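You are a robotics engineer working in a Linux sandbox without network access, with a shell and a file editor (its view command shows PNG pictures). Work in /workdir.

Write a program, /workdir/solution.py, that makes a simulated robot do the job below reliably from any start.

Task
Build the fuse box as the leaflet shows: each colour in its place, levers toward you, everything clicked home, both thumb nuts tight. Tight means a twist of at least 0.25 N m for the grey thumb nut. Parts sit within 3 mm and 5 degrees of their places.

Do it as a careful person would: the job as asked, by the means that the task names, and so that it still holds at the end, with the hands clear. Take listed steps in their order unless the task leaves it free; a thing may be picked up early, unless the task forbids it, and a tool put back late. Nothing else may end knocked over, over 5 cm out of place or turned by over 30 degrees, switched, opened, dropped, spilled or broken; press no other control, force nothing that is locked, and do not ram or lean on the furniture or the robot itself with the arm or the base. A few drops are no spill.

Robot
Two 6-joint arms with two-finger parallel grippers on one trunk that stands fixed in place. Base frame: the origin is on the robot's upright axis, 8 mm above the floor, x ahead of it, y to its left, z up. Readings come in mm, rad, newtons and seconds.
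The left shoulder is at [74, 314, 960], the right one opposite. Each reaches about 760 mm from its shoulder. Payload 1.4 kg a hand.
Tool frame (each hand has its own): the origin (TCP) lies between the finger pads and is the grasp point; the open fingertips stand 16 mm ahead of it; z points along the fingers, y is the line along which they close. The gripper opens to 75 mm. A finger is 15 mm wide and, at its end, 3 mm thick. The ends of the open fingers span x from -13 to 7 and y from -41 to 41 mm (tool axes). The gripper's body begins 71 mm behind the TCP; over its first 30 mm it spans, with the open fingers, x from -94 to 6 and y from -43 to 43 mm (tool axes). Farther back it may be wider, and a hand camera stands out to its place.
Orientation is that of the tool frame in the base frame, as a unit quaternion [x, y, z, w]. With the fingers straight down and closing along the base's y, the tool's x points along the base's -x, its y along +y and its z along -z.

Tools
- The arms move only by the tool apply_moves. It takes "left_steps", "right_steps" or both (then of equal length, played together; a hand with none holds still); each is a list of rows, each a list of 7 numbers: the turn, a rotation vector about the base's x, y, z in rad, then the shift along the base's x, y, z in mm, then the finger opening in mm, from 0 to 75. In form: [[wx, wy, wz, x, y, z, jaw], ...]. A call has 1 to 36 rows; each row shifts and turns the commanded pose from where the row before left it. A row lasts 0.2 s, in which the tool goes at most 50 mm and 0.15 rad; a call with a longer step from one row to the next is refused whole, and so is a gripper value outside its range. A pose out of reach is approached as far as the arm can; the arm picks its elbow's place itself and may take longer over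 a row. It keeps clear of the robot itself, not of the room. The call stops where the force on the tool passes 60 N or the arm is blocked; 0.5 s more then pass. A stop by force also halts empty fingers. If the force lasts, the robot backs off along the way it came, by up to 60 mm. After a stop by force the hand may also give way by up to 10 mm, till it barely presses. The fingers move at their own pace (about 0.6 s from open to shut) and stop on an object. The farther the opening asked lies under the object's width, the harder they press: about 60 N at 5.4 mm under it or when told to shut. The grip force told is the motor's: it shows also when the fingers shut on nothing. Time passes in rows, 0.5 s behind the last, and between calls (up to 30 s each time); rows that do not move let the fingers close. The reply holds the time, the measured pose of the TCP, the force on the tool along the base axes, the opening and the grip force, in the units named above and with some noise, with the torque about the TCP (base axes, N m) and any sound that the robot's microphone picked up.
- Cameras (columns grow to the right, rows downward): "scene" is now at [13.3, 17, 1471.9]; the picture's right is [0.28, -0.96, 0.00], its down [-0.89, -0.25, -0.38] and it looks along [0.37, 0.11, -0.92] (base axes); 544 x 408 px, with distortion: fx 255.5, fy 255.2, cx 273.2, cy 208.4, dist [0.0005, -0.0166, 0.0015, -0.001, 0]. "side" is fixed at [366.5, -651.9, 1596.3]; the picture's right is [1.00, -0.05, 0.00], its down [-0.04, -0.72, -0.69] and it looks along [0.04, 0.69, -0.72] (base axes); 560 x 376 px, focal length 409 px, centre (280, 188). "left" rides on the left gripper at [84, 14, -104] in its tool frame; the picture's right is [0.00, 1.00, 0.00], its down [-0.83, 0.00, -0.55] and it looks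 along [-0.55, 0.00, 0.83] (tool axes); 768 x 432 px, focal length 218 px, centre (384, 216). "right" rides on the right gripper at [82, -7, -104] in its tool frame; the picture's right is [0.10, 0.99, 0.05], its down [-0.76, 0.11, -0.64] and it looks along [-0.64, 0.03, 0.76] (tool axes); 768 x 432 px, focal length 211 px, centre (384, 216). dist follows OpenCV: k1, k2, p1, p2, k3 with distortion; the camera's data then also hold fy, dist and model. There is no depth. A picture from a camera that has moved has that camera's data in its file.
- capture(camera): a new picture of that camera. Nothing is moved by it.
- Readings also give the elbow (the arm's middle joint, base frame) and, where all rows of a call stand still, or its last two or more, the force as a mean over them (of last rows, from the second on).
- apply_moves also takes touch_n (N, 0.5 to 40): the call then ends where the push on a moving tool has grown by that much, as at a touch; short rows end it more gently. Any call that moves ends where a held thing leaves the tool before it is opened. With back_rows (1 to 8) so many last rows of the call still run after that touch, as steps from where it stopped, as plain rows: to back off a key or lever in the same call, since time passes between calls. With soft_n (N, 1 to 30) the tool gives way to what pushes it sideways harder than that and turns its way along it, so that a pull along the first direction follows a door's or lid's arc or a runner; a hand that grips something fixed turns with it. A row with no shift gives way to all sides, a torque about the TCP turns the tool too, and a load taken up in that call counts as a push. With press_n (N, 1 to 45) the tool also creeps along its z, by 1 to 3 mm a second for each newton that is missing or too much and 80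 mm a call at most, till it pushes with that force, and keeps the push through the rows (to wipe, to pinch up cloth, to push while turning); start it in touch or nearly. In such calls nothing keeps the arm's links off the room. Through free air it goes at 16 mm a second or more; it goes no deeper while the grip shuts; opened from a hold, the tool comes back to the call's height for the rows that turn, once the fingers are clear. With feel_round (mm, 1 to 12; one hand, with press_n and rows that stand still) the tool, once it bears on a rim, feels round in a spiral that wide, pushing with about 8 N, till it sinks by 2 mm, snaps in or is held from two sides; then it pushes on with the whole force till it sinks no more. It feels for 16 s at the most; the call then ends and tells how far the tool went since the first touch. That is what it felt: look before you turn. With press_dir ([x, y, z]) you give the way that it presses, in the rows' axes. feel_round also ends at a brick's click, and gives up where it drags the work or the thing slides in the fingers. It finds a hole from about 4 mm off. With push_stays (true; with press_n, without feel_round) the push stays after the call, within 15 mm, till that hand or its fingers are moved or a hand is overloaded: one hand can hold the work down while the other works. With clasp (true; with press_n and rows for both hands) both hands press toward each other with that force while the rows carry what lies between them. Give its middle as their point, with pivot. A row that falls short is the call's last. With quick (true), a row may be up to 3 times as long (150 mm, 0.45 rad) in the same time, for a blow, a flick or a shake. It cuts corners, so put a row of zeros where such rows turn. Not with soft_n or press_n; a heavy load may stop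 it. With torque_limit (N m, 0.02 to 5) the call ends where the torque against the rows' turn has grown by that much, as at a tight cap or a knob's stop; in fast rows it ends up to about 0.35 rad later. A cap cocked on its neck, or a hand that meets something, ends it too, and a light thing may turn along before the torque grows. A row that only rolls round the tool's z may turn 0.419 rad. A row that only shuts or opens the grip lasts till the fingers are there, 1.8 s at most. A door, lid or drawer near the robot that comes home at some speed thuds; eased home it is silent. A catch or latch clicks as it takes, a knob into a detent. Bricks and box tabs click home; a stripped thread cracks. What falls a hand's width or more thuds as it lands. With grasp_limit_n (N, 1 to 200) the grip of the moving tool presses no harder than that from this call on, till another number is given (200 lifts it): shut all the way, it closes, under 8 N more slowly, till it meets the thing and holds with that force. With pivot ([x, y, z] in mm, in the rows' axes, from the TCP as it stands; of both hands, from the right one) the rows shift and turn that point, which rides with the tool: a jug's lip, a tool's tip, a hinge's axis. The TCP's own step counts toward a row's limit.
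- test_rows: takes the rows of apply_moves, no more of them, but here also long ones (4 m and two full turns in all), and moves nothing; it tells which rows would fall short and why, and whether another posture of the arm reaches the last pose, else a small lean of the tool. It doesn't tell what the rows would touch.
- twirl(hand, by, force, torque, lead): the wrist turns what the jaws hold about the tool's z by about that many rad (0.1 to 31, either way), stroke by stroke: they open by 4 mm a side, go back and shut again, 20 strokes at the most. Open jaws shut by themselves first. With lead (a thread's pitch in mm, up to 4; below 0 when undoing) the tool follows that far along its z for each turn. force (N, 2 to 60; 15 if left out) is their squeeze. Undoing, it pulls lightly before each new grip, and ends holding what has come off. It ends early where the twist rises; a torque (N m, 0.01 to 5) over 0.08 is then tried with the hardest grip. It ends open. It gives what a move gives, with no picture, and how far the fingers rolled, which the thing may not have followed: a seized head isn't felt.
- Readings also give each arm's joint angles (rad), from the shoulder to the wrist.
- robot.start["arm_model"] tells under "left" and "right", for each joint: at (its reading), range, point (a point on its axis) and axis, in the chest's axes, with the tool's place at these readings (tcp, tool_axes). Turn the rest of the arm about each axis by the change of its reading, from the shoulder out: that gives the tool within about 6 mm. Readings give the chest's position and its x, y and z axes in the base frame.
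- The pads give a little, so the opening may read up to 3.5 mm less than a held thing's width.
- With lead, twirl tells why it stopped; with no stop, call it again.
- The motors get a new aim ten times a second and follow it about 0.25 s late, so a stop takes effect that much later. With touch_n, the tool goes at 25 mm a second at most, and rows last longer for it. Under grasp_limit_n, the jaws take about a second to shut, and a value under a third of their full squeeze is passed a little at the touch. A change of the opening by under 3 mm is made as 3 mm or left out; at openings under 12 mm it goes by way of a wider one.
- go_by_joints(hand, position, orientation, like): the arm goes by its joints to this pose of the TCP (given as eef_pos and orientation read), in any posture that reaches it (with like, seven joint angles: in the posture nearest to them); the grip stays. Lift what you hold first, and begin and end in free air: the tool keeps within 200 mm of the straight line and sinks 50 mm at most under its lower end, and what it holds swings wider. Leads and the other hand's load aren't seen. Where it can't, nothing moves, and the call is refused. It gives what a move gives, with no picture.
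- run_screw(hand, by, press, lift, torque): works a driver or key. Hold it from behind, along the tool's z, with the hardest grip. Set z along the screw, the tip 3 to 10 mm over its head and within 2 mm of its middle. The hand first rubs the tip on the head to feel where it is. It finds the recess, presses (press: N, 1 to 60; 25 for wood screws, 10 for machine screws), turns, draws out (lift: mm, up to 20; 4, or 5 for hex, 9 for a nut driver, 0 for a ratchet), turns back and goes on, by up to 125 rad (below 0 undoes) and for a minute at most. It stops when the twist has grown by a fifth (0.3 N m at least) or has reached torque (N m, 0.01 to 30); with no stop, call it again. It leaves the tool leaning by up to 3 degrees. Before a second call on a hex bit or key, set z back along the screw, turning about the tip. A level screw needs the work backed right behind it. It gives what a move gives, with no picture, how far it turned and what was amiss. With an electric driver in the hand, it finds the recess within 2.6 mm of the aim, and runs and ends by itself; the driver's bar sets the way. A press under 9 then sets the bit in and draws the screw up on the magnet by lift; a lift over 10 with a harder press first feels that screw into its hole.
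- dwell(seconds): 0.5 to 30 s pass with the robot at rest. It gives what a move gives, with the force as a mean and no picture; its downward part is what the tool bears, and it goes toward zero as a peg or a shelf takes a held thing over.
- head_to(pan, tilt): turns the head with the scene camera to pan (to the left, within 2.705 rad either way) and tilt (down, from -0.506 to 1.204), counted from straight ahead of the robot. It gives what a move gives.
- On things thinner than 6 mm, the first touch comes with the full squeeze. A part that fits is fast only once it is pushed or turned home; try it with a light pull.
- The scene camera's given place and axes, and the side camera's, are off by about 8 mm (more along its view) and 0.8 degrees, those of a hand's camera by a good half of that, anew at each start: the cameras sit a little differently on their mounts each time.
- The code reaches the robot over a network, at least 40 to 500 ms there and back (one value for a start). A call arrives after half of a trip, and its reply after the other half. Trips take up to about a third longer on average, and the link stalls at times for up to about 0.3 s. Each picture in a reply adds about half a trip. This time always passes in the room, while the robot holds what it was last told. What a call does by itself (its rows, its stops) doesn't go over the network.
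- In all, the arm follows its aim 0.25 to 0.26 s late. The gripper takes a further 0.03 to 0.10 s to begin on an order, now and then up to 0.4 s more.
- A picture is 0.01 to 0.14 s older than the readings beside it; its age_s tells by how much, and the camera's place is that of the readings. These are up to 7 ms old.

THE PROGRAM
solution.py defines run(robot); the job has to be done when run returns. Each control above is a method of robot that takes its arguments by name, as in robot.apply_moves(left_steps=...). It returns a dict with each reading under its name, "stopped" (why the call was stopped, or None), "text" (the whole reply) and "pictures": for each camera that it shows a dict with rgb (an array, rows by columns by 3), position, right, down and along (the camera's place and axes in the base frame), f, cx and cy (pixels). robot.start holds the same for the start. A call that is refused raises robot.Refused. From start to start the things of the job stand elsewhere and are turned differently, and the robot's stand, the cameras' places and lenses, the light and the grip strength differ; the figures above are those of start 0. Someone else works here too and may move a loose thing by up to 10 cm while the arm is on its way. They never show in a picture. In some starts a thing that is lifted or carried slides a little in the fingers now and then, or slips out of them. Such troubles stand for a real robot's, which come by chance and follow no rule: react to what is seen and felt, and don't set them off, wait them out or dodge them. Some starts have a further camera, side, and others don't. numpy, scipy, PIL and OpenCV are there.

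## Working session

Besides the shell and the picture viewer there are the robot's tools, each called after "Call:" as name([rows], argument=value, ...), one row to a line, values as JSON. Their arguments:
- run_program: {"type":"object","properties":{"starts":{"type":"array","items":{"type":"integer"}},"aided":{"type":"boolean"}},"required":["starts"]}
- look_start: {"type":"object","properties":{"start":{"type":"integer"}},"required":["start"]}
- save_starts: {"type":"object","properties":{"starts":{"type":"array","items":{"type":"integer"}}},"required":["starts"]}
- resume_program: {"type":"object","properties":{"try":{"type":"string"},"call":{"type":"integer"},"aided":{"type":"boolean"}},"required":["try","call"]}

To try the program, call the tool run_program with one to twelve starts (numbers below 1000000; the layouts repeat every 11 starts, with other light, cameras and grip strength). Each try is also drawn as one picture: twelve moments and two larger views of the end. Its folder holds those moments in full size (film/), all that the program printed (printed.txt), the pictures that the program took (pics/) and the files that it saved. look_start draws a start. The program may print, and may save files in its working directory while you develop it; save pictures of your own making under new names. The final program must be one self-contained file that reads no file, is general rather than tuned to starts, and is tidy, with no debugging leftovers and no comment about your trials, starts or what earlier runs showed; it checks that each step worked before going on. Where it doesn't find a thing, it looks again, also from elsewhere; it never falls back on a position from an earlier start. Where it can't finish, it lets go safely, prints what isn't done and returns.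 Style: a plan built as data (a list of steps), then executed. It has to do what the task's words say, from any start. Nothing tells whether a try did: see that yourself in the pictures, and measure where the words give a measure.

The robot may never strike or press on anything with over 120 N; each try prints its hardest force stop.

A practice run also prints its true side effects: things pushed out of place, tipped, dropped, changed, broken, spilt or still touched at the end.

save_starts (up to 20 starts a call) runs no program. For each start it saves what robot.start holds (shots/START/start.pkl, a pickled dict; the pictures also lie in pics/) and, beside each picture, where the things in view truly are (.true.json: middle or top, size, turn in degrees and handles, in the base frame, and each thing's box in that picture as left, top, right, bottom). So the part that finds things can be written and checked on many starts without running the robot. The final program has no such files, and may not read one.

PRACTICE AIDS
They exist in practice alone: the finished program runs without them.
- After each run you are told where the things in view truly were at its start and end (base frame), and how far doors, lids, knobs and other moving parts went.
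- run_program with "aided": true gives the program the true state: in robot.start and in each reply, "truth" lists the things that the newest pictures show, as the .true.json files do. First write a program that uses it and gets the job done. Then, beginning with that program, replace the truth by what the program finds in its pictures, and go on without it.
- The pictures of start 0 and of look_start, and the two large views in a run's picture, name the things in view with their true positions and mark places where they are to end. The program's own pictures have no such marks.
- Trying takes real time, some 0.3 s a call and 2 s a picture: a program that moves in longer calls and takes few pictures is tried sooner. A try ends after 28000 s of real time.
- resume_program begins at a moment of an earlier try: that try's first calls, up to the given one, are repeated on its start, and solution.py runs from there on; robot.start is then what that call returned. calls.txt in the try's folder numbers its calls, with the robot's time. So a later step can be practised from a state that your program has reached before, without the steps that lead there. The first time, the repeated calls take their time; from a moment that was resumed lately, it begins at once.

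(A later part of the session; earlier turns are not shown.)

```bash
cd /workdir && cat src/d_see.py src/e_arm.py
```

```text
# --------------------------------------------------------------------------------------------
# Drawing models and fitting them to pictures
# --------------------------------------------------------------------------------------------

class View:
    """A picture without distortion and the pose of its camera (x right, y down, z ahead)."""

    def __init__(self, picture):
        rgb = np.asarray(picture['rgb'])
        self.f, self.centre = picture['f'], np.array([picture['cx'], picture['cy']])
        if picture.get('dist') is not None:
            cx, cy = self.centre - 0.5
            given = np.array([[self.f, 0, cx], [0, picture.get('fy', self.f), cy], [0, 0, 1]])
            plain = np.array([[self.f, 0, cx], [0, self.f, cy], [0, 0, 1]])
            rgb = cv2.undistort(rgb, given, np.asarray(picture['dist'], float), None, plain)
        self.rgb = rgb.astype(np.float32)
        self.palette = np.array(list(PAINTS.values()), np.float32)
        self.size = np.array(rgb.shape[1::-1])
        axes = np.c_[picture['right'], picture['down'], picture['along']]
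        self.told = pose(Rotation.from_matrix(axes).as_matrix(), picture['position'])
        self.pose = self.told

    def develop(self, gain, palette):
        self.rgb, self.palette = np.minimum(self.rgb * gain, 255 * gain.min()), palette

    def pixels(self, local):
        return local[..., :2] / np.maximum(local[..., 2:], 1e-3) * self.f + self.centre

    def project(self, points):
        return self.pixels(apply(inv(self.pose), points))

    def shows(self, point):
        local = apply(inv(self.pose), point)
        return local[2] > 30 and (abs(self.pixels(local) - self.centre) < self.size * 0.55).all()

    def on_level(self, pixels, z):
        """Where the rays through these pixels meet the level z."""
        flat = (np.asarray(pixels, float) - self.centre) / self.f
        ray = np.concatenate([flat, np.ones_like(flat[..., :1])], -1) @ self.pose[:3, :3].T
        return self.pose[:3, 3] + ray * (z - self.pose[2, 3]) / np.minimum(ray[..., 2:], -1e-3)

    def window(self, items, margin):
        """The part of the picture that holds the items, as two corners."""
        local = np.vstack([apply(inv(self.pose) @ T, shape.corners) for shape, T in items])
        pixels = self.pixels(local)
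        low = np.clip(np.floor(pixels.min(0) - margin), 0, self.size - 2)
        high = np.clip(np.ceil(pixels.max(0) + margin), low + 2, self.size)
        return low.astype(int), high.astype(int)


class Drawing:
    """Items (shape, pose) as a view would show them: the face seen in each pixel, and colours."""

    def __init__(self, view, items, window=None, fine=2):
        self.view, self.items, self.fine = view, items, fine
        self.low, high = window or (np.zeros(2, int), view.size)
        size = (high - self.low) * fine
        rays = [((self.low[k] + (np.arange(size[k]) + 0.5) / fine - view.centre[k]) / view.f)
                .astype(np.float32) for k in (0, 1)]
        nearness = np.zeros(size[::-1], np.int32)
        base = np.zeros(size[::-1], np.int32)
        self.first = [1]
        for shape, T in items:
            self._draw(shape, inv(view.pose) @ T, rays, nearness, base)
            self.first.append(self.first[-1] + len(shape.planes))
        self.face, self.nearness = base + (nearness & 31), nearness.view(np.float32)
        self.paint = np.concatenate([[0]] + [shape.paints for shape, _ in items])
        self.rise = np.concatenate([[1]] + [shape.planes[:, :3] @ T[2, :3] for shape, T in items])
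        self.rise[self.paint == PAINT['hand']] = 0
        colours = view.palette[self.paint] * (0.58 + np.where(self.rise > 0, 0.42, 0.15) * self.rise)[:, None]
        image = np.take(np.minimum(colours, 255).astype(np.uint8), self.face, axis=0)
        image = cv2.resize(image, tuple(high - self.low), interpolation=cv2.INTER_AREA)
        self.rgb = cv2.GaussianBlur(image.astype(np.float32), (0, 0), 0.6)

    def _draw(self, shape, M, rays, nearness, base):
        """Casts rays at each solid.  The low bits of an inverse depth hold the face's number."""
        local = apply(M, shape.corners)
        pixels = (self.view.pixels(local) - self.low) * self.fine
        starts, size = shape.first_corner[:-1], nearness.shape[::-1]
        lows = np.clip(np.minimum.reduceat(pixels, starts) - 1, 0, size).astype(int)
        highs = np.clip(np.maximum.reduceat(pixels, starts) + 1, 0, size).astype(int)
        normal = shape.planes[:, :3] @ M[:3, :3].T
        offset = shape.planes[:, 3] - normal @ M[:3, 3]
        slope = (-normal / np.where(abs(offset) < 1e-3, 1e-3, offset)[:, None]).astype(np.float32)
        shown = (highs > lows).all(1) & (np.maximum.reduceat(local[:, 2], starts) > 5)
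        for s in np.flatnonzero(shown):
            (u0, v0), (u1, v1), f0 = lows[s], highs[s], shape.first_face[s]
            across, down = rays[0][u0:u1], rays[1][v0:v1, None]
            enter, leave = None, np.float32(0)
            for f in range(f0, shape.first_face[s + 1]):
                level = slope[f, 0] * across + (slope[f, 1] * down + slope[f, 2])
                if offset[f] > 0:
                    level = level.view(np.int32) & ~31 | (f - f0)
                    enter = level if enter is None else np.minimum(enter, level, out=enter)
                else:
                    leave = np.maximum(level, leave, out=level)
            if enter is not None:
                hit = (enter.view(np.float32) > leave) & (enter > nearness[v0:v1, u0:u1])
                np.copyto(nearness[v0:v1, u0:u1], enter, where=hit)
                np.copyto(base[v0:v1, u0:u1], self.first[-1] + f0, where=hit)

    def face_at(self, pixels):
        at = np.clip((pixels - self.low) * self.fine, 0, np.array(self.face.shape[::-1]) - 1).astype(int)
        return self.face[at[..., 1], at[..., 0]]

    def mask(self, index):
        face = self.face[::self.fine, ::self.fine]
        return (face >= self.first[index]) & (face < self.first[index + 1])


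def sample(image, pixels):
    pixels = (pixels - 0.5).astype(np.float32)
    return cv2.remap(image, pixels[..., 0], pixels[..., 1], cv2.INTER_LINEAR, borderMode=cv2.BORDER_REPLICATE)


def slopes(image, pixels, normal, reach):
    """The change of brightness and hue along short lines that cross edges."""
    line = pixels[:, None] + np.arange(-reach - 0.5, reach + 1)[:, None] * normal[:, None]
    along = normal[:, None, ::-1] * [1, -1]
    profile = sum(sample(image, line + k * along) for k in (-1, 0, 1)) / 3
    return np.diff(np.log(profile + 25), axis=1) @ HUE_AXES


HUE_AXES = np.array([[0.58, 0.58, 0.58], [0.9, -0.9, 0], [0.5, 0.5, -1.0]], np.float32).T
TAPER = np.array([0.15, 0.55, 0.9, 1, 0.9, 0.55, 0.15], np.float32)


class Edges:
    """Points on an item's drawn edges, each with the few likeliest places of it in the picture."""

    def __init__(self, drawing, index, reach, spacing=3.0):
        self.view, self.reach = drawing.view, reach
        view = drawing.view
        shape, T = drawing.items[index]
        M = inv(view.pose) @ T
        local = apply(M, shape.corners)
        facing = shape.planes @ inv(M)[:, 3] > 0
        edges = shape.edges[facing[shape.edges[:, 2:]].any(1)]
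        a, b = local[edges[:, 0]], local[edges[:, 1]]
        length = np.linalg.norm(np.cross(b - a, unit(a + b)), axis=1) * view.f / np.maximum((a + b)[:, 2] / 2, 60)
        count = np.maximum(np.round(length / spacing), length > 1.2).astype(int)
        edges = np.repeat(edges, count, axis=0)
        share = (np.arange(len(edges)) - np.repeat(np.cumsum(count) - count, count) + 0.5) / np.repeat(count, count)
        a, b = local[edges[:, 0]], local[edges[:, 1]]
        at = a + share[:, None] * (b - a)
        pixels = view.pixels(at)
        normal = unit(view.pixels(at + 0.01 * unit(b - a)) - pixels)[:, ::-1] * [1, -1]
        sides = [drawing.face_at(pixels + k * 0.6 * normal) - drawing.first[index] for k in (-1, 1)]
        keep = (at[:, 2] > 15) & (pixels > 4).all(1) & (pixels < view.size - 4).all(1) & (sides[0] != sides[1])
        keep &= np.any([side == edges[:, k] for side in sides for k in (2, 3)], axis=0)
        keep = np.flatnonzero(keep)
        if len(keep):
            drawn = slopes(drawing.rgb, pixels[keep] - drawing.low, normal[keep], 4)
            strength = np.linalg.norm(drawn, axis=2)
            clear = strength[:, 3:6].max(1) > np.maximum(0.05, 0.45 * strength[:, 2:7].max(1))
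            keep, drawn = keep[clear], drawn[clear]
        self.ends, self.share = edges[keep, :2], share[keep, None]
        self.points = shape.corners[self.ends[:, 0]] * (1 - self.share) + shape.corners[self.ends[:, 1]] * self.share
        self.normal, self.pixels = normal[keep], pixels[keep]
        self.places = self.trust = np.zeros((0, 3))
        if len(keep):
            self._match(drawn, slopes(view.rgb, self.pixels, self.normal, reach + 4))

    def _match(self, drawn, seen):
        model = drawn[:, 1:-1]
        power = np.einsum('ntc,ntc,t->n', model, model, TAPER)[:, None]

        def likeness(profile):
            parts = np.lib.stride_tricks.sliding_window_view(profile, 7, axis=1)
            energy = np.einsum('ndct,ndct,t->nd', parts, parts, TAPER)
            return np.einsum('ndct,ntc->nd', parts, model * TAPER[:, None]), energy

        def summit(c):
            bend = np.minimum(c[:, :-2] - 2 * c[:, 1:-1] + c[:, 2:], -1e-6)
            return np.clip((c[:, :-2] - c[:, 2:]) / (2 * bend), -0.8, 0.8)

        c, energy = likeness(seen)
        inner = c[:, 1:-1]
        agree = np.clip(inner / np.sqrt(power * (energy[:, 1:-1] + 0.002)), 0, 1)
        trust = agree ** 3 * np.clip(inner / power / 0.5, 0, 1) * np.clip(inner / np.sqrt(power) / 0.15, 0, 1)
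        trust *= (inner >= c[:, :-2]) & (inner > c[:, 2:])
        places = np.arange(inner.shape[1]) - inner.shape[1] // 2 + summit(c) - summit(likeness(drawn)[0])
        best = np.argsort(-trust, axis=1)[:, :max(3, self.reach // 4)]
        self.trust = np.take_along_axis(trust, best, 1)
        self.places = np.take_along_axis(places, best, 1) + (self.pixels * self.normal).sum(1)[:, None]

    def misses(self, T, slack):
        """For a pose of the item: each point's miss, its weight, and its gradient by a twist of the item."""
        M = inv(self.view.pose) @ T
        local = apply(M, self.points)
        depth = np.maximum(local[:, 2:], 5)
        off = self.places - (self.view.pixels(local) * self.normal).sum(1)[:, None]
        odds = self.trust * np.exp(-0.5 * (off / slack) ** 2)
        total = odds.sum(1)
        miss = (odds * off).sum(1) / (total + 1e-9)
        weight = (odds * self.trust).sum(1) / (total + 0.1)
        slope = np.c_[self.normal, -(self.normal * local[:, :2] / depth).sum(1)] * self.view.f / depth @ M[:3, :3]
        return miss, weight, np.c_[slope, np.cross(self.points, slope)]

    def likeliest(self, T, ways):
        """The twist that fits best, out of those made of up to one step along each of the ways (columns)."""
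        rates = (self.misses(T, 1)[2] @ ways).astype(np.float32)
        off = (self.places - (self.pixels * self.normal).sum(1)[:, None]).astype(np.float32)
        some = slice(None, None, len(off) // 250 + 1)
        grid = np.arange(-self.reach - 4, self.reach + 4, 0.5)[:, None, None]
        chance = np.random.default_rng(0)
        steps = chance.uniform(-1, 1, (6000, ways.shape[1])) * chance.uniform(0.3, 1, (6000, 1))
        for slack, size in ((2, 0.08), (1.4, 0.04), (1, 0.02), (0.8, 0)):
            table = (self.trust[some] * np.exp(-0.5 * ((off[some] - grid) / slack) ** 2)).max(2)
            at = np.clip(2 * (steps @ rates[some].T - grid.min()) + 0.5, 0, len(grid) - 1).astype(int)
            best = steps[np.argsort(-np.take_along_axis(table, at, 0).sum(1))[:20]]
            steps = np.vstack([best, np.repeat(best, 40, 0) + chance.normal(size=(800, ways.shape[1])) * size])
        return ways @ best[0]


EDGE_NOISE = 1.2    # px; wide, because neighbouring points of an edge err together


def adjust(edge_sets, poses, expected, covariance):
    """Twists the poses so that the edges (a list for each pose) fall on their places.

    The twists are a priori as expected, within the covariance.  Returns them, the information
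    that the pictures hold on them, and for each pose the share of its edges that were found.
    """
    x, prior = np.zeros(6 * len(poses)), np.linalg.inv(covariance)
    for stage in (1, 0.85, 0.7, 0.55, 0.4, 0.2, 0, 0):
        information, pull, support = np.zeros_like(prior), np.zeros_like(x), np.zeros(len(poses))
        for i, (sets, T) in enumerate(zip(edge_sets, poses)):
            own = slice(6 * i, 6 * i + 6)
            for edges in sets:
                miss, weight, slope = edges.misses(T @ twist(x[own]), 0.7 * (0.85 * edges.reach) ** stage)
                information[own, own] += slope.T @ (slope * weight[:, None]) / EDGE_NOISE ** 2
                pull[own] += slope.T @ (weight * miss) / EDGE_NOISE ** 2
                support[i] += weight.sum() / (sum(len(e.points) for e in sets) + 5)
        x = x + np.linalg.solve(information + prior, pull - prior @ (x - expected))
    return x, information, support

# --------------------------------------------------------------------------------------------
# The arms' geometry
# --------------------------------------------------------------------------------------------

SIDES = ('left', 'right')
ROOT = {'left': np.array([60, 300, 959.9]), 'right': np.array([60, -300, 959.9])}
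UPPER, FORE, BEND, LINK = 264.0, np.hypot(60, 245), np.arctan2(60, 245), 74.0
WRIST = np.array([-44.0, 0.0, -166.3])      # the wrist's centre in the tool frame
LOWEST = np.array([-2.58, -1.535, 0.035, -1.535, 0.035, -2.059])
HIGHEST = np.array([2.58, 2.059, 3.054, 1.535, 3.106, 2.059])
STRETCHED = np.array([0, 1.0, 1.2, 0.6, 1.57, 0])     # a usual posture at work


def dot(a, b):
    return (a * b).sum(-1)


def joints(side, T, bends=0):
    """The joint angles for tool poses, and how far (about mm) these lie within the arm's reach."""
    x, z = T[..., :3, 0], T[..., :3, 2]
    wrist = T[..., :3, 3] + T[..., :3, :3] @ WRIST - ROOT[side]
    out = unit(wrist * [1, 1, 0])
    lean = np.arctan2(dot(z, out), z[..., 2]) % (2 * np.pi)
    r, h = dot(wrist, out) - 20 - LINK * np.sin(lean), wrist[..., 2] - LINK * np.cos(lean)
    elbow = np.arccos(np.clip((r * r + h * h - UPPER ** 2 - FORE ** 2) / (2 * UPPER * FORE), -1, 1))
    shoulder = np.arctan2(r, h) - np.arctan2(FORE * np.sin(elbow), UPPER + FORE * np.cos(elbow))
    hinge = np.cos(lean)[..., None] * out - np.sin(lean)[..., None] * UP
    q = np.stack([np.arctan2(out[..., 1], out[..., 0]), shoulder, elbow + BEND, lean - shoulder - elbow - BEND,
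                  np.arccos(np.clip(dot(z, np.cross(UP, out)), -1, 1)),
                  np.arctan2(dot(np.cross(hinge, x), z), dot(hinge, x))], -1) - bends
    return q, np.minimum(UPPER + FORE - np.hypot(r, h), 150 * np.minimum(q - LOWEST, HIGHEST - q).min(-1))


def linkage(side, q):
    """For joint angles: the tool's pose, and a point on each joint's axis and that axis."""
    q = np.moveaxis(np.asarray(q, float), -1, 0)[..., None]
    out = np.concatenate([np.cos(q[0]), np.sin(q[0]), 0 * q[0]], -1)
    across = np.cross(UP, out)

    def toward(angle):
        return np.sin(angle) * out + np.cos(angle) * UP

    lean = q[1] + q[2] + q[3]
    shoulder = ROOT[side] + 20 * out
    elbow = shoulder + UPPER * toward(q[1])
    fore = elbow + FORE * toward(q[1] + q[2] - BEND)
    wrist = fore + LINK * toward(lean)
    hinge = toward(lean + np.pi / 2)
    z = np.sin(q[4]) * toward(lean) + np.cos(q[4]) * across
    x = np.cos(q[5]) * hinge + np.sin(q[5]) * np.cross(z, hinge)
    T = np.zeros(out.shape[:-1] + (4, 4))
    T[..., :3, :3], T[..., 3, 3] = np.stack([x, np.cross(z, x), z], -1), 1
    T[..., :3, 3] = wrist - T[..., :3, :3] @ WRIST
    points = np.stack([ROOT[side] + 0 * out, shoulder, elbow, fore, wrist, wrist], -2)
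    return T, points, np.stack([UP + 0 * out, across, across, across, hinge, z], -2)


def torques(side, q):
    """About the torque of the arm's own weight on each joint, in N m."""
    T, points, axes = linkage(side, q)
    masses = [(1.2, 1, points[1:3].mean(0)), (0.9, 2, points[2:4].mean(0)), (0.5, 3, points[3:5].mean(0)),
              (0.75, 5, apply(T, [-40, 0, -105]))]
    return sum(dot(axes, np.cross(centre - points, -UP)) * kg * 0.00981 * (np.arange(6) <= last)
               for kg, last, centre in masses)
```

```bash
cd /workdir && cat src/f_find.py
```

```text
# --------------------------------------------------------------------------------------------
# Finding things by their colours
# --------------------------------------------------------------------------------------------

BINS = (24, 56, 56)     # brightness and two hues
GROUND = ('wood', 'table', 'mat')


def colour_codes(rgb):
    light, *hues = np.moveaxis(np.log(rgb + 25) @ HUE_AXES, -1, 0)
    stretch = 27 / np.sqrt(np.hypot(*hues) + 0.12)
    places = [(light - 5.8) * 6] + [hue * stretch + 28 for hue in hues]
    return np.ravel_multi_index([place.astype(np.int32) for place in places], BINS, mode='clip')


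@cache
def colour_odds(name, rgb):
    """Log odds of each colour code for a paint on faces that look sideways, and on faces that look up."""
    chance, tables, ground = np.random.default_rng(0), [], name in GROUND
    doubt, shadow = (0.1, 0.65) if ground else (0.25, 0.3)
    for level, wander, bounce, gloss in ((0.56, 0.33, 0.085 if name == 'white' else 0.14, 0.02), (1, 0.17, 0.02, 0.08)):
        a, b, c, d, e = chance.normal(size=(5, 20000, 1))
        colour = np.mean(rgb) + (rgb - np.mean(rgb)) * np.exp(doubt * a)
        colour += chance.normal(size=colour.shape) * 0.2 * doubt * np.ptp(rgb)
        warmth = (bounce * abs(c) + 0.02 * np.roll(c, 1) - 0.01) * [0.8, 0, -1]
        colour *= level * np.exp(wander * b - shadow * np.maximum(e - 0.3, 0) + warmth)
        colour += (230 - colour) * gloss * np.maximum(d, 0) ** 2 * (not ground)
        if name == 'fir':       # it shows in thin lines only, which blend with what is around
            colour = colour * np.exp(0.3 * d) * 0.75 / level
            colour += (PAINTS['wood'] - colour) * np.clip(0.25 * np.roll(d, 1), 0, 0.45)
        codes = colour_codes(np.clip(colour + chance.normal(size=colour.shape) * 2, 0, 255))
        density = gaussian_filter(np.bincount(codes, minlength=np.prod(BINS)).reshape(BINS).astype(float), 0.7)
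        tables.append(np.log(60 * density / density.max() + 1).ravel())
    return np.array(tables, np.float32)


def learn_colours(views, items):
    """From known items: gains that make a camera's white white, and the paints as it then shows them."""
    seen = {name: [] for name in ('white',) + GROUND}
    for view in views:
        drawing = Drawing(view, items + view.own, fine=1)
        paint = (drawing.paint * (drawing.rise > 0.9))[drawing.face]
        for name, found in seen.items():
            found.append(view.rgb[cv2.erode((paint == PAINT[name]).astype(np.uint8), np.ones((3, 3))) > 0][::7])
    palette = np.array(list(PAINTS.values()), np.float32)
    white = np.vstack(seen.pop('white'))
    cast = np.median(unit(white[white.max(1) <= max(250, np.percentile(white.max(1), 10))]), axis=0)
    gain = palette[PAINT['white']] / cast / np.percentile(np.linalg.norm(white, axis=1), 60)
    for name, found in seen.items():
        found = np.vstack(found) * gain
        hues = (np.log(found + 25) @ HUE_AXES)[:, 1:]
        commonest = np.median(hues, axis=0)
        for _ in range(6):
            near = np.linalg.norm(hues - commonest, axis=1)
            near = near <= np.percentile(near, 35)
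            commonest = hues[near].mean(0)
        palette[PAINT[name]] = np.percentile(found[near], 60, axis=0)
    return gain.astype(np.float32), palette


class Search:
    """Looks in several views for what the known items leave unexplained."""

    def __init__(self, views, world):
        self.views, self.ground, self.chance = views, world.ground, world.chance
        self.level = world.board.pose[2, 3]
        self.codes = [colour_codes(view.rgb) for view in views]
        self.odds = [np.array([colour_odds(name, tuple(rgb)) for name, rgb in zip(PAINTS, view.palette)])
                     for view in views]
        self.explain(world.items())

    def explain(self, items):
        self.items, self.known, self.nearness = items, [], []
        for view, code, odds in zip(self.views, self.codes, self.odds):
            drawing = Drawing(view, items + view.own, fine=1)
            paint = drawing.paint[drawing.face]
            known = odds[paint, (drawing.rise > 0.7).astype(int)[drawing.face], code]
            known = np.where(paint > 0, known, odds[1:].max((0, 1))[code] - 0.5)
            self.known.append(np.maximum(known, 0.7))
            self.nearness.append(drawing.nearness)

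    def score(self, shape, poses, count=240):
        """From -1 to 1: how much better the pictures are explained with the shape at each pose."""
        points, normals, paints = (a[:count] for a in shape.dots)
        points, normals = np.c_[points, np.ones(len(points))].T.astype(np.float32), normals.T.astype(np.float32)
        looks = (2 * paints + (poses[:, 2, :3] @ normals > 0.7)) * np.prod(BINS)
        total, weight = np.zeros(len(poses)), np.full(len(poses), 0.1 * len(paints))
        for view, code, odds, known, nearness in zip(self.views, self.codes, self.odds, self.known, self.nearness):
            M = (inv(view.pose) @ poses)[:, :3].astype(np.float32)
            middle = view.pixels(M[:, :, 3])
            some = np.flatnonzero((M[:, 2, 3] > 40) & (abs(middle - view.centre) < view.size * 0.6).all(1))
            local, facing = M[some] @ points, M[some, :, :3] @ normals
            near = 1 / np.maximum(local[:, 2], 10)
            u, v = ((local[:, k] * near * view.f + view.centre[k]).astype(np.int32) for k in (0, 1))
            inside = (u >= 0) & (u < view.size[0]) & (v >= 0) & (v < view.size[1])
            at = (v * view.size[0] + u) * inside
            share = np.maximum(-(local * facing).sum(1), 0) / (local ** 2).sum(1) * view.f
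            share *= inside & (nearness.take(at) * (local[:, 2] - 6) < 1)
            gain = np.clip((odds.take(looks[some] + code.take(at)) - known.take(at)) / 2.5, -1, 1)
            total[some] += (share * gain).sum(1)
            weight[some] += share.sum(1)
        return total / weight

    def in_the_open(self, shape, poses):
        centres = poses[:, :3] @ [*shape.middle, 1]
        return np.all([(abs(apply(inv(T), centres) - other.middle) > other.high - other.middle - 2).any(1)
                       for other, T in self.items if other.radius < 200], axis=0)

    def merit(self, shape, rests, poses, count=240):
        """The score, less something for poses that lean, float or sink."""
        corners = poses[:, :3, :3] @ shape.corners[::3].T + poses[:, :3, 3:]
        level = self.ground(corners.transpose(0, 2, 1).reshape(-1, 3))[0].reshape(corners[:, 2].shape)
        height = (corners[:, 2] - level).min(1)
        lean = 1 - (poses[:, 2, :3] @ np.array(rests)[:, 2, :3].T).max(1)
        return self.score(shape, poses, count) - np.minimum(5 * lean, 0.1) - np.minimum((height - 1) ** 2 / 250, 0.6)

    def guesses(self, shape, rests, paint, count):
        """Resting poses that put a point of this paint on an unexplained pixel of its colour."""
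        poses = [np.zeros((0, 4, 4))]
        points, normals, paints = shape.dots
        pairs = np.argwhere((np.array(rests)[:, 2, :3] @ normals.T > 0.5) & (paints == PAINT[paint]))
        for view, code, odds, known in zip(self.views, self.codes, self.odds, self.known):
            own = odds[PAINT[paint], 1] if paint == 'white' else odds[PAINT[paint]].max(0)
            likely = (own > odds[1:].max((0, 1)) - 2)[code] & (own[code] > known + 1.5)
            pixels = np.argwhere(likely)[:, ::-1] + 0.5
            spots = view.on_level(pixels, self.level + 20)
            pixels = pixels[self.ground(spots)[1] & (np.linalg.norm(spots - view.pose[:3, 3], axis=1) < 900)]
            if len(pixels) < 3 or not len(pairs):
                continue
            n = min(count // len(self.views), 20 * len(pixels))
            pixels = pixels[self.chance.integers(len(pixels), size=n)]
            rest, point = pairs[self.chance.integers(len(pairs), size=n)].T
            T = np.array(rests)[rest]
            T[:, :3, :3] = Rotation.from_rotvec(self.chance.uniform(0, 2 * np.pi, (n, 1)) * UP).as_matrix() @ T[:, :3, :3]
            arm = np.einsum('nij,nj->ni', T[:, :3, :3], points[point])
            rise = arm[:, 2:] - (T[:, 2, :3] @ shape.corners.T).min(1, keepdims=True)
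            level = self.ground(view.on_level(pixels, self.level + rise))[0]
            T[:, :3, 3] = view.on_level(pixels, level[:, None] + rise) - arm
            poses.append(T[self.ground(T[:, :3, 3])[1]])
        return np.concatenate(poses)

    def improve(self, shape, rests, T):
        """Climbs from a pose to the best one nearby."""
        middle = shift(shape.middle)
        for size in (1.0, 0.8, 0.6, 0.45, 0.3, 0.2):
            steps = self.chance.normal(size=(160, 6)) * self.freedom(shape) * size
            steps[0] = 0
            poses = np.tile(T @ middle, (len(steps), 1, 1))
            poses[:, :3, :3] = Rotation.from_rotvec(steps[:, 3:]).as_matrix() @ poses[:, :3, :3]
            poses[:, :3, 3] += steps[:, :3]
            best = np.argsort(-self.merit(shape, rests, poses @ inv(middle), 140))[:5]
            T = nudge(T @ middle, steps[best].mean(0)) @ inv(middle)
        return T

    @staticmethod
    def freedom(shape):
        """How far a roughly known pose may be off."""
        return np.r_[5, 5, 2, np.array([2, 2, 7]) / max(shape.radius, 20)]

    def settle(self, shape, T, reaches=(5, 3, 2)):
        """Fits a pose to the edges in the nearest views.  Gives it with the share of edges that were found."""
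        centre = apply(T, shape.middle)
        views = sorted((v for v in self.views if v.shows(centre)), key=lambda v: np.linalg.norm(v.pose[:3, 3] - centre))
        for reach in reaches:
            sets = [Edges(Drawing(view, [(shape, T)] + self.items + view.own, view.window([(shape, T)], 8)), 0, reach)
                    for view in views[:7]]
            A = screws(inv(T) @ shift(centre)) * self.freedom(shape) * max(0.7, reach / 6)
            x, _, support = adjust([[edges for edges in sets if len(edges.points)]], [T], np.zeros(6), A @ A.T)
            T = T @ twist(x)
        return T, support[0]

    def best(self, shape, rests, paints, count=8):
        """The best pose for a shape, after its merit by colours and by edges."""
        poses = np.concatenate([self.guesses(shape, rests, paint, 6000) for paint in paints])
        poses = poses[self.in_the_open(shape, poses)]
        poses = poses[np.argsort(-self.score(shape, poses, 50))[:500]]
        poses = poses[np.argsort(-self.score(shape, poses))]
        found, tried = [], np.zeros(len(poses))
        while len(poses) and len(found) < 2 * count:
            found.append(self.improve(shape, rests, poses[0]))
            away = np.linalg.norm((poses - poses[0])[:, :3] @ [*shape.middle, 1], axis=1)
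            alike = (poses[:, :3, :3] * poses[0, :3, :3]).sum((1, 2)) > 2.5
            tried += away < 50
            keep = ((away > 0.4 * shape.radius) | ~alike) & (tried < 5)
            poses, tried = poses[keep], tried[keep]
        found = np.reshape(found, (-1, 4, 4))
        scores = self.merit(shape, rests, found) * self.in_the_open(shape, found)
        best = [self.settle(shape, found[i]) for i in np.argsort(-scores)[:count] if scores[i] > 0]
        best = [(self.merit(shape, rests, T[None])[0] + 2 * support, T) for T, support in best if support > 0.13]
        return max(best, key=lambda pair: pair[0], default=(0, None))


def from_above(view, image, z, x, y):
    """The image laid onto the level z, in steps of 3 mm."""
    X, Y = np.meshgrid(np.arange(*x, 3.0), np.arange(*y, 3.0), indexing='ij')
    return np.log(sample(image, view.project(np.dstack([X, Y, np.full(X.shape, z)]))) + 25)


def find_base(view, shapes, guess, distance, turns):
    """The base's rough pose near a guess, by comparing top views.  Gives the likeness and the pose."""
    x, y, z = guess[:3, 3].round() + 8 * UP
    seen = from_above(view, view.rgb, z, (x - 120 - distance, x + 120 + distance),
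                      (y - 150 - distance, y + 150 + distance))
    found = []
    for angle in turns:
        T = guess @ turn('z', angle)
        drawn = Drawing(view, [(shape, T) for shape in shapes], fine=1).rgb
        model = from_above(view, drawn, z, (x - 120, x + 120), (y - 150, y + 150))
        _, likeness, _, (j, i) = cv2.minMaxLoc(cv2.matchTemplate(seen, model, cv2.TM_CCOEFF_NORMED))
        found.append((likeness, shift(3 * i - distance, 3 * j - distance, 0) @ T))
    return max(found, key=lambda pair: pair[0])
```

```bash
cd /workdir && cat src/g_world.py
```

```text
# --------------------------------------------------------------------------------------------
# What is where: one Kalman filter over the arms' errors and the poses of all things
# --------------------------------------------------------------------------------------------

STATES = 1 + 6 * 32     # the kit's scale, then blocks of six numbers


def spread(mm, degrees, level=1.0):
    """Six standard deviations.  A small `level` is for a thing that stays flat on what bears it."""
    return np.array([mm, mm, mm * level, degrees * DEG * level, degrees * DEG * level, degrees * DEG])


class Frame:
    """An uncertain pose, kept relative to whatever carries it."""

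    def __init__(self, slot, parent=None, rel=None):
        self.slot, self.parent, self.rel = slot, parent, rel

    @property
    def pose(self):
        return self.parent.pose @ self.rel if self.parent else self.rel

    def motion(self):
        """How each state moves this frame."""
        J = self.parent.motion() if self.parent else np.zeros((6, STATES))
        J[:, self.slot] += screws(self.pose)
        return J

    def correct(self, change):
        if self.rel is not None:
            self.rel = self.rel @ twist(change[self.slot])


class Thing(Frame):
    """A frame with a shape.  `shown` edge points were looked for last, and the share `support` found."""

    def __init__(self, slot, kind, shape):
        super().__init__(slot)
        self.kind, self.shape, self.shown, self.support, self.last_place = kind, shape, 0, 0.0, None

    @property
    def centre(self):
        return apply(self.pose, self.shape.middle)

    @property
    def seen(self):
        return self.shown >= 12 and self.support >= 0.2


class Arm:
    """An arm whose joints truly stand off their readings, by an offset and by sagging."""

    def __init__(self, slot, side):
        self.slot, self.side = slot, side
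        self.errors = np.r_[np.zeros(6), 0, 0.08, 0, 0.32, 0.15, 0] * DEG
        self.q = self.pose = self.screws = None

    def bends(self, q):
        return self.errors[:6] + self.errors[6:] * torques(self.side, q)

    def read(self, q):
        self.q = q
        self.pose, points, axes = linkage(self.side, q + self.bends(q))
        self.screws = np.c_[np.cross(points, axes), axes].T

    def motion(self):
        J = np.zeros((6, STATES))
        J[:, self.slot] = np.c_[self.screws, self.screws * torques(self.side, self.q)]
        return J

    def correct(self, change):
        self.errors = self.errors + change[self.slot]
        self.read(self.q)


class Hand(Frame):
    """The true tool frame of an arm, with its camera and its fingers."""

    def __init__(self, world, side, start):
        super().__init__(world.claim(), Arm(world.claim(12), side), np.eye(4))
        self.side, self.arm, self.width = side, self.parent, None
        self.mount = inv(reading_pose(start, side)) @ View(start['pictures'][side]).told
        self.camera = Frame(world.claim(), self, self.mount)
        self.fingers = Thing(world.claim(), 'fingers', None)
        self.fingers.parent, self.fingers.rel = self, np.eye(4)
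        self.gain, self.palette = np.ones(3, np.float32), np.array(list(PAINTS.values()), np.float32)
        self.read(start)
        self.looked_from, self.aim, self.jaw = self.arm.q, reading_pose(start, side), 75.0

    def read(self, reading):
        self.arm.read(joints(self.side, reading_pose(reading, self.side))[0])
        self.open_to(reading[self.side + '_gripper_width'])
        self.force = np.array(reading.get(self.side + '_mean force', reading[self.side + '_wrist_force']))

    def open_to(self, width):
        if self.width is None or abs(width - self.width) > 0.05:
            self.width = width
            self.fingers.shape, self.palm = Shape(fingers_model(width, range(3))), Shape(palm_model(width))

    def reach(self, T):
        """The joint readings that put the tool truly at these poses, and the margin of reach."""
        if T.ndim > 2:
            return joints(self.side, T, self.arm.bends(STRETCHED))
        T = T @ inv(self.rel)
        return joints(self.side, T, self.arm.bends(joints(self.side, T, self.arm.bends(self.arm.q))[0]))

    def items(self):
        return [(self.fingers.shape, self.pose), (self.palm, self.pose)]


def reading_pose(reading, side):
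    return pose(Rotation.from_quat(reading[side + '_orientation']).as_matrix(), reading[side + '_eef_pos'])


class World:
    def __init__(self, start):
        self.scale, self.cov, self.claimed = 1.0, np.zeros((STATES, STATES)), 1
        self.hands = {side: Hand(self, side, start) for side in SIDES}
        self.chance = np.random.default_rng(0)
        self.table, self.trunk = Shape(table_model()), Shape(trunk_model())
        self.leaflet, self.leaflet_rel = Shape(leaflet_model(230, 'unknown')), shift(-45, 238, TABLE_Z)
        self.things = [Thing(self.claim(), name, Shape(kind.solids))
                       for name, kind in KINDS.items() for _ in range(kind.count)]
        self.board, self.base, *self.parts = self.things

    def claim(self, count=6):
        self.claimed += count
        return slice(self.claimed - count, self.claimed)

    def doubt(self):
        """Keeps the estimates of the arms, the board and the base, but trusts them no more than at first."""
        deviations = np.zeros(STATES)
        deviations[0] = 0.03
        for hand in self.hands.values():
            deviations[hand.arm.slot] = np.array([2, 1, 1, 2.5, 2, 2.5, 0, 0.04, 0.08, 0.1, 0.3, 0]) * DEG
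            deviations[hand.camera.slot] = spread(3.5, 0.5)
        deviations[self.board.slot] = spread(20, 3) * [1, 1, 0.6, 0, 0, 1]
        deviations[self.base.slot] = spread(1.5, 1, 0.05)
        self.cov = np.diag(deviations ** 2)

    def known(self):
        return [thing for thing in self.things if thing.rel is not None]

    def kit_shapes(self):
        return [self.base.shape, self.board.shape, self.table]

    def scenery(self):
        return [(self.table, self.board.pose), (self.leaflet, self.board.pose @ self.leaflet_rel)]

    def held_by(self, hand):
        return next((part for part in self.known() if part.parent is hand), None)

    def items(self, without=()):
        """What stands and lies about, as shapes with poses."""
        resting = [thing for thing in self.known() if thing not in without and not isinstance(thing.parent, Hand)]
        return [(thing.shape, thing.pose) for thing in resting] + self.scenery()

    def moving_items(self):
        held = [part for part in self.known() if isinstance(part.parent, Hand)]
        return [(part.shape, part.pose) for part in held] + [item for hand in self.hands.values() for item in hand.items()]

    def relief(self, without=(), extra=()):
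        return Relief(self.items(without) + [(self.trunk, np.eye(4)), *extra], self.board.pose @ turn('z', rotvec(self.base.rel)[2] / DEG))

    def ground(self, points):
        """The height of the board or table under points, and whether they are over the open table."""
        x, y, _ = apply(inv(self.board.pose), points).T / self.scale
        on_board = (abs(x) < BOARD_X) & (y > BOARD_Y[0]) & (y < BOARD_Y[1])
        level = self.board.pose[2, 3] + np.where(on_board, BOARD_Z * self.scale, TABLE_Z)
        return level, (x > -620) & (x < 560) & (y > -330) & (y < np.where(abs(x + 45) < 245, 255, 330))

    def put(self, thing, T, parent, deviations, about=None):
        """Gives a thing a new pose and carrier (T None: it is lost)."""
        thing.parent, thing.rel = parent, T if T is None or parent is None else inv(parent.pose) @ T
        self.cov[thing.slot] = self.cov[:, thing.slot] = 0
        if T is not None:
            self.loosen(thing, deviations, about)

    def loosen(self, frame, deviations, about=None):
        """Allows for a motion along and about the axes of `about` (by default upright, at its centre)."""
        A = screws(inv(frame.pose) @ (shift(frame.centre) if about is None else about)) * deviations
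        self.cov[frame.slot, frame.slot] += A @ A.T

    def relative_motion(self, frame, other):
        return screws(inv(frame.pose)) @ (frame.motion() - other.motion())

    def correct(self, change):
        for hand in self.hands.values():
            for frame in (hand.arm, hand, hand.camera):
                frame.correct(change)
        for thing in self.things:
            thing.correct(change)
        if change[0]:
            self.scale *= 1 + change[0]
            for thing in self.things:
                thing.shape = Shape(KINDS[thing.kind].solids, self.scale)

    def fix_scale(self):
        self.cov -= np.outer(self.cov[0], self.cov[0]) / self.cov[0, 0]
        self.cov[0] = self.cov[:, 0] = 0

    def enter(self, hand, view):
        """Puts the hand where it took the view.  What is unexplained of its pose fades as it moves."""
        hand.arm.read(joints(hand.side, view.told @ inv(hand.mount))[0])
        for each in self.hands.values():
            keep = 0.95 * np.exp(-np.linalg.norm(each.arm.q - each.looked_from) / 0.6)
            each.rel, each.looked_from = twist(keep * gap(np.eye(4), each.rel)), each.arm.q
            self.cov[each.slot] *= keep
            self.cov[:, each.slot] *= keep
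            self.loosen(each, spread(0.6, 0.2) * np.sqrt(1 - keep ** 2), each.pose @ shift(WRIST))
        view.pose = hand.camera.pose

    def assume(self, hand, thing, T):
        """Shifts the estimates so that the hand's camera has the thing about where T appears now."""
        J = self.relative_motion(thing, hand.camera)
        S = J @ self.cov @ J.T + np.diag(spread(3, 3, 5) ** 2)
        self.correct(self.cov @ J.T @ np.linalg.solve(S, gap(np.eye(4), inv(thing.pose) @ T)))

    def catch_up(self, hand, view, thing):
        """Follows a thing that has slid, on what bears it or between the fingers.  Tells whether it has."""
        others = [item for item in self.items() + self.moving_items() if item[0] is not thing.shape]
        if isinstance(thing.parent, Hand):
            about, steps = thing.parent.pose @ shift(PAD_MIDDLE), np.array([10, 0, 10, 0, 25 * DEG, 0])
        else:
            about, steps = shift(thing.centre), np.array([16, 16, 0, 0, 0, 14 / thing.shape.radius])

        def edges(T, reach):
            item = thing.shape, T
            return Edges(Drawing(view, [item] + others, view.window([item], 8)), 0, reach)

        def fitted(T, rounds):
            for size, reach in rounds:
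                found = edges(T, reach)
                if len(found.points) < 20:
                    return T, 0.0
                T = T @ twist(found.likeliest(T, (screws(inv(T) @ about) * steps * size)[:, steps > 0]))
            A = screws(inv(T) @ about) * spread(1.2, 1.2)
            return T, adjust([[edges(T, 3)]], [T], np.zeros(6), A @ A.T)[2][0]

        (near, stayed), (far, slid) = fitted(thing.pose, [(0.12, 4)]), fitted(thing.pose, [(1, 28), (0.3, 10)])
        if slid < max(1.15 * stayed + 0.02, 0.22) or max(apart(near, far)) < 1.5:
            return False
        thing.rel = inv(thing.parent.pose) @ far
        self.loosen(thing, steps * 0.15, about)
        return True

    def observe(self, hand, view):
        """Fits everything that the view shows to its edges, and corrects the estimates by that."""
        moved, things = np.zeros(STATES), [hand.fingers] + self.known()
        others = [(hand.palm, hand.pose)] + self.scenery()
        others += [item for other in self.hands.values() if other is not hand for item in other.items()]
        for limit in (12, 10, 8, 6, 4, 3):
            view.pose, others[0] = hand.camera.pose, (hand.palm, hand.pose)
            drawing = Drawing(view, [(thing.shape, thing.pose) for thing in things] + others)
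            sights = {thing: self._sight(hand, thing, drawing, i, limit) for i, thing in enumerate(things)}
            used = [thing for thing in things if thing.shown >= 12]
            while used:
                J = np.vstack([sights[thing][0] for thing in used])
                S = J @ self.cov @ J.T + np.diag(np.tile(spread(0.2, 0.15) ** 2, len(used)))
                x, information, support = adjust([[sights[t][1]] for t in used], [t.pose for t in used], -J @ moved, S)
                for thing, share in zip(used, support):
                    thing.support = share
                if all(thing.seen for thing in used) or abs(x).max() > 8:
                    break
                used = [thing for thing in used if thing.seen]
            if not used:
                self.correct(-moved)
                break
            change = self.cov @ J.T @ np.linalg.solve(S, x + J @ moved) - moved
            self.correct(change)
            moved += change
            if abs(x.reshape(-1, 6) * [1, 1, 1, 50, 50, 50]).max() < 1.2:
                break
        if used:
            gain = J.T @ information @ np.linalg.solve(np.eye(len(S)) + S @ information, J)
            self.cov -= self.cov @ (gain + gain.T) / 2 @ self.cov
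        view.pose, view.own = hand.camera.pose, self.moving_items()

    def _sight(self, hand, thing, drawing, index, limit):
        """How the states move a thing in the picture, and its edges, sought as far off as it may be."""
        J = self.relative_motion(thing, hand.camera)
        eye = apply(inv(thing.pose), drawing.view.pose[:3, 3])
        if thing is not hand.fingers:
            J[:3, 0] = eye
        variance = np.diag(J @ self.cov @ J.T)
        doubt = np.sqrt(variance[:3].max() + variance[3:].max() * min(thing.shape.radius, 150) ** 2)
        edges = Edges(drawing, index, int(np.clip(2 + 2.5 * doubt * drawing.view.f / np.linalg.norm(eye), 3, limit)))
        thing.shown, thing.support = len(edges.points), 0.0
        return J, edges
```

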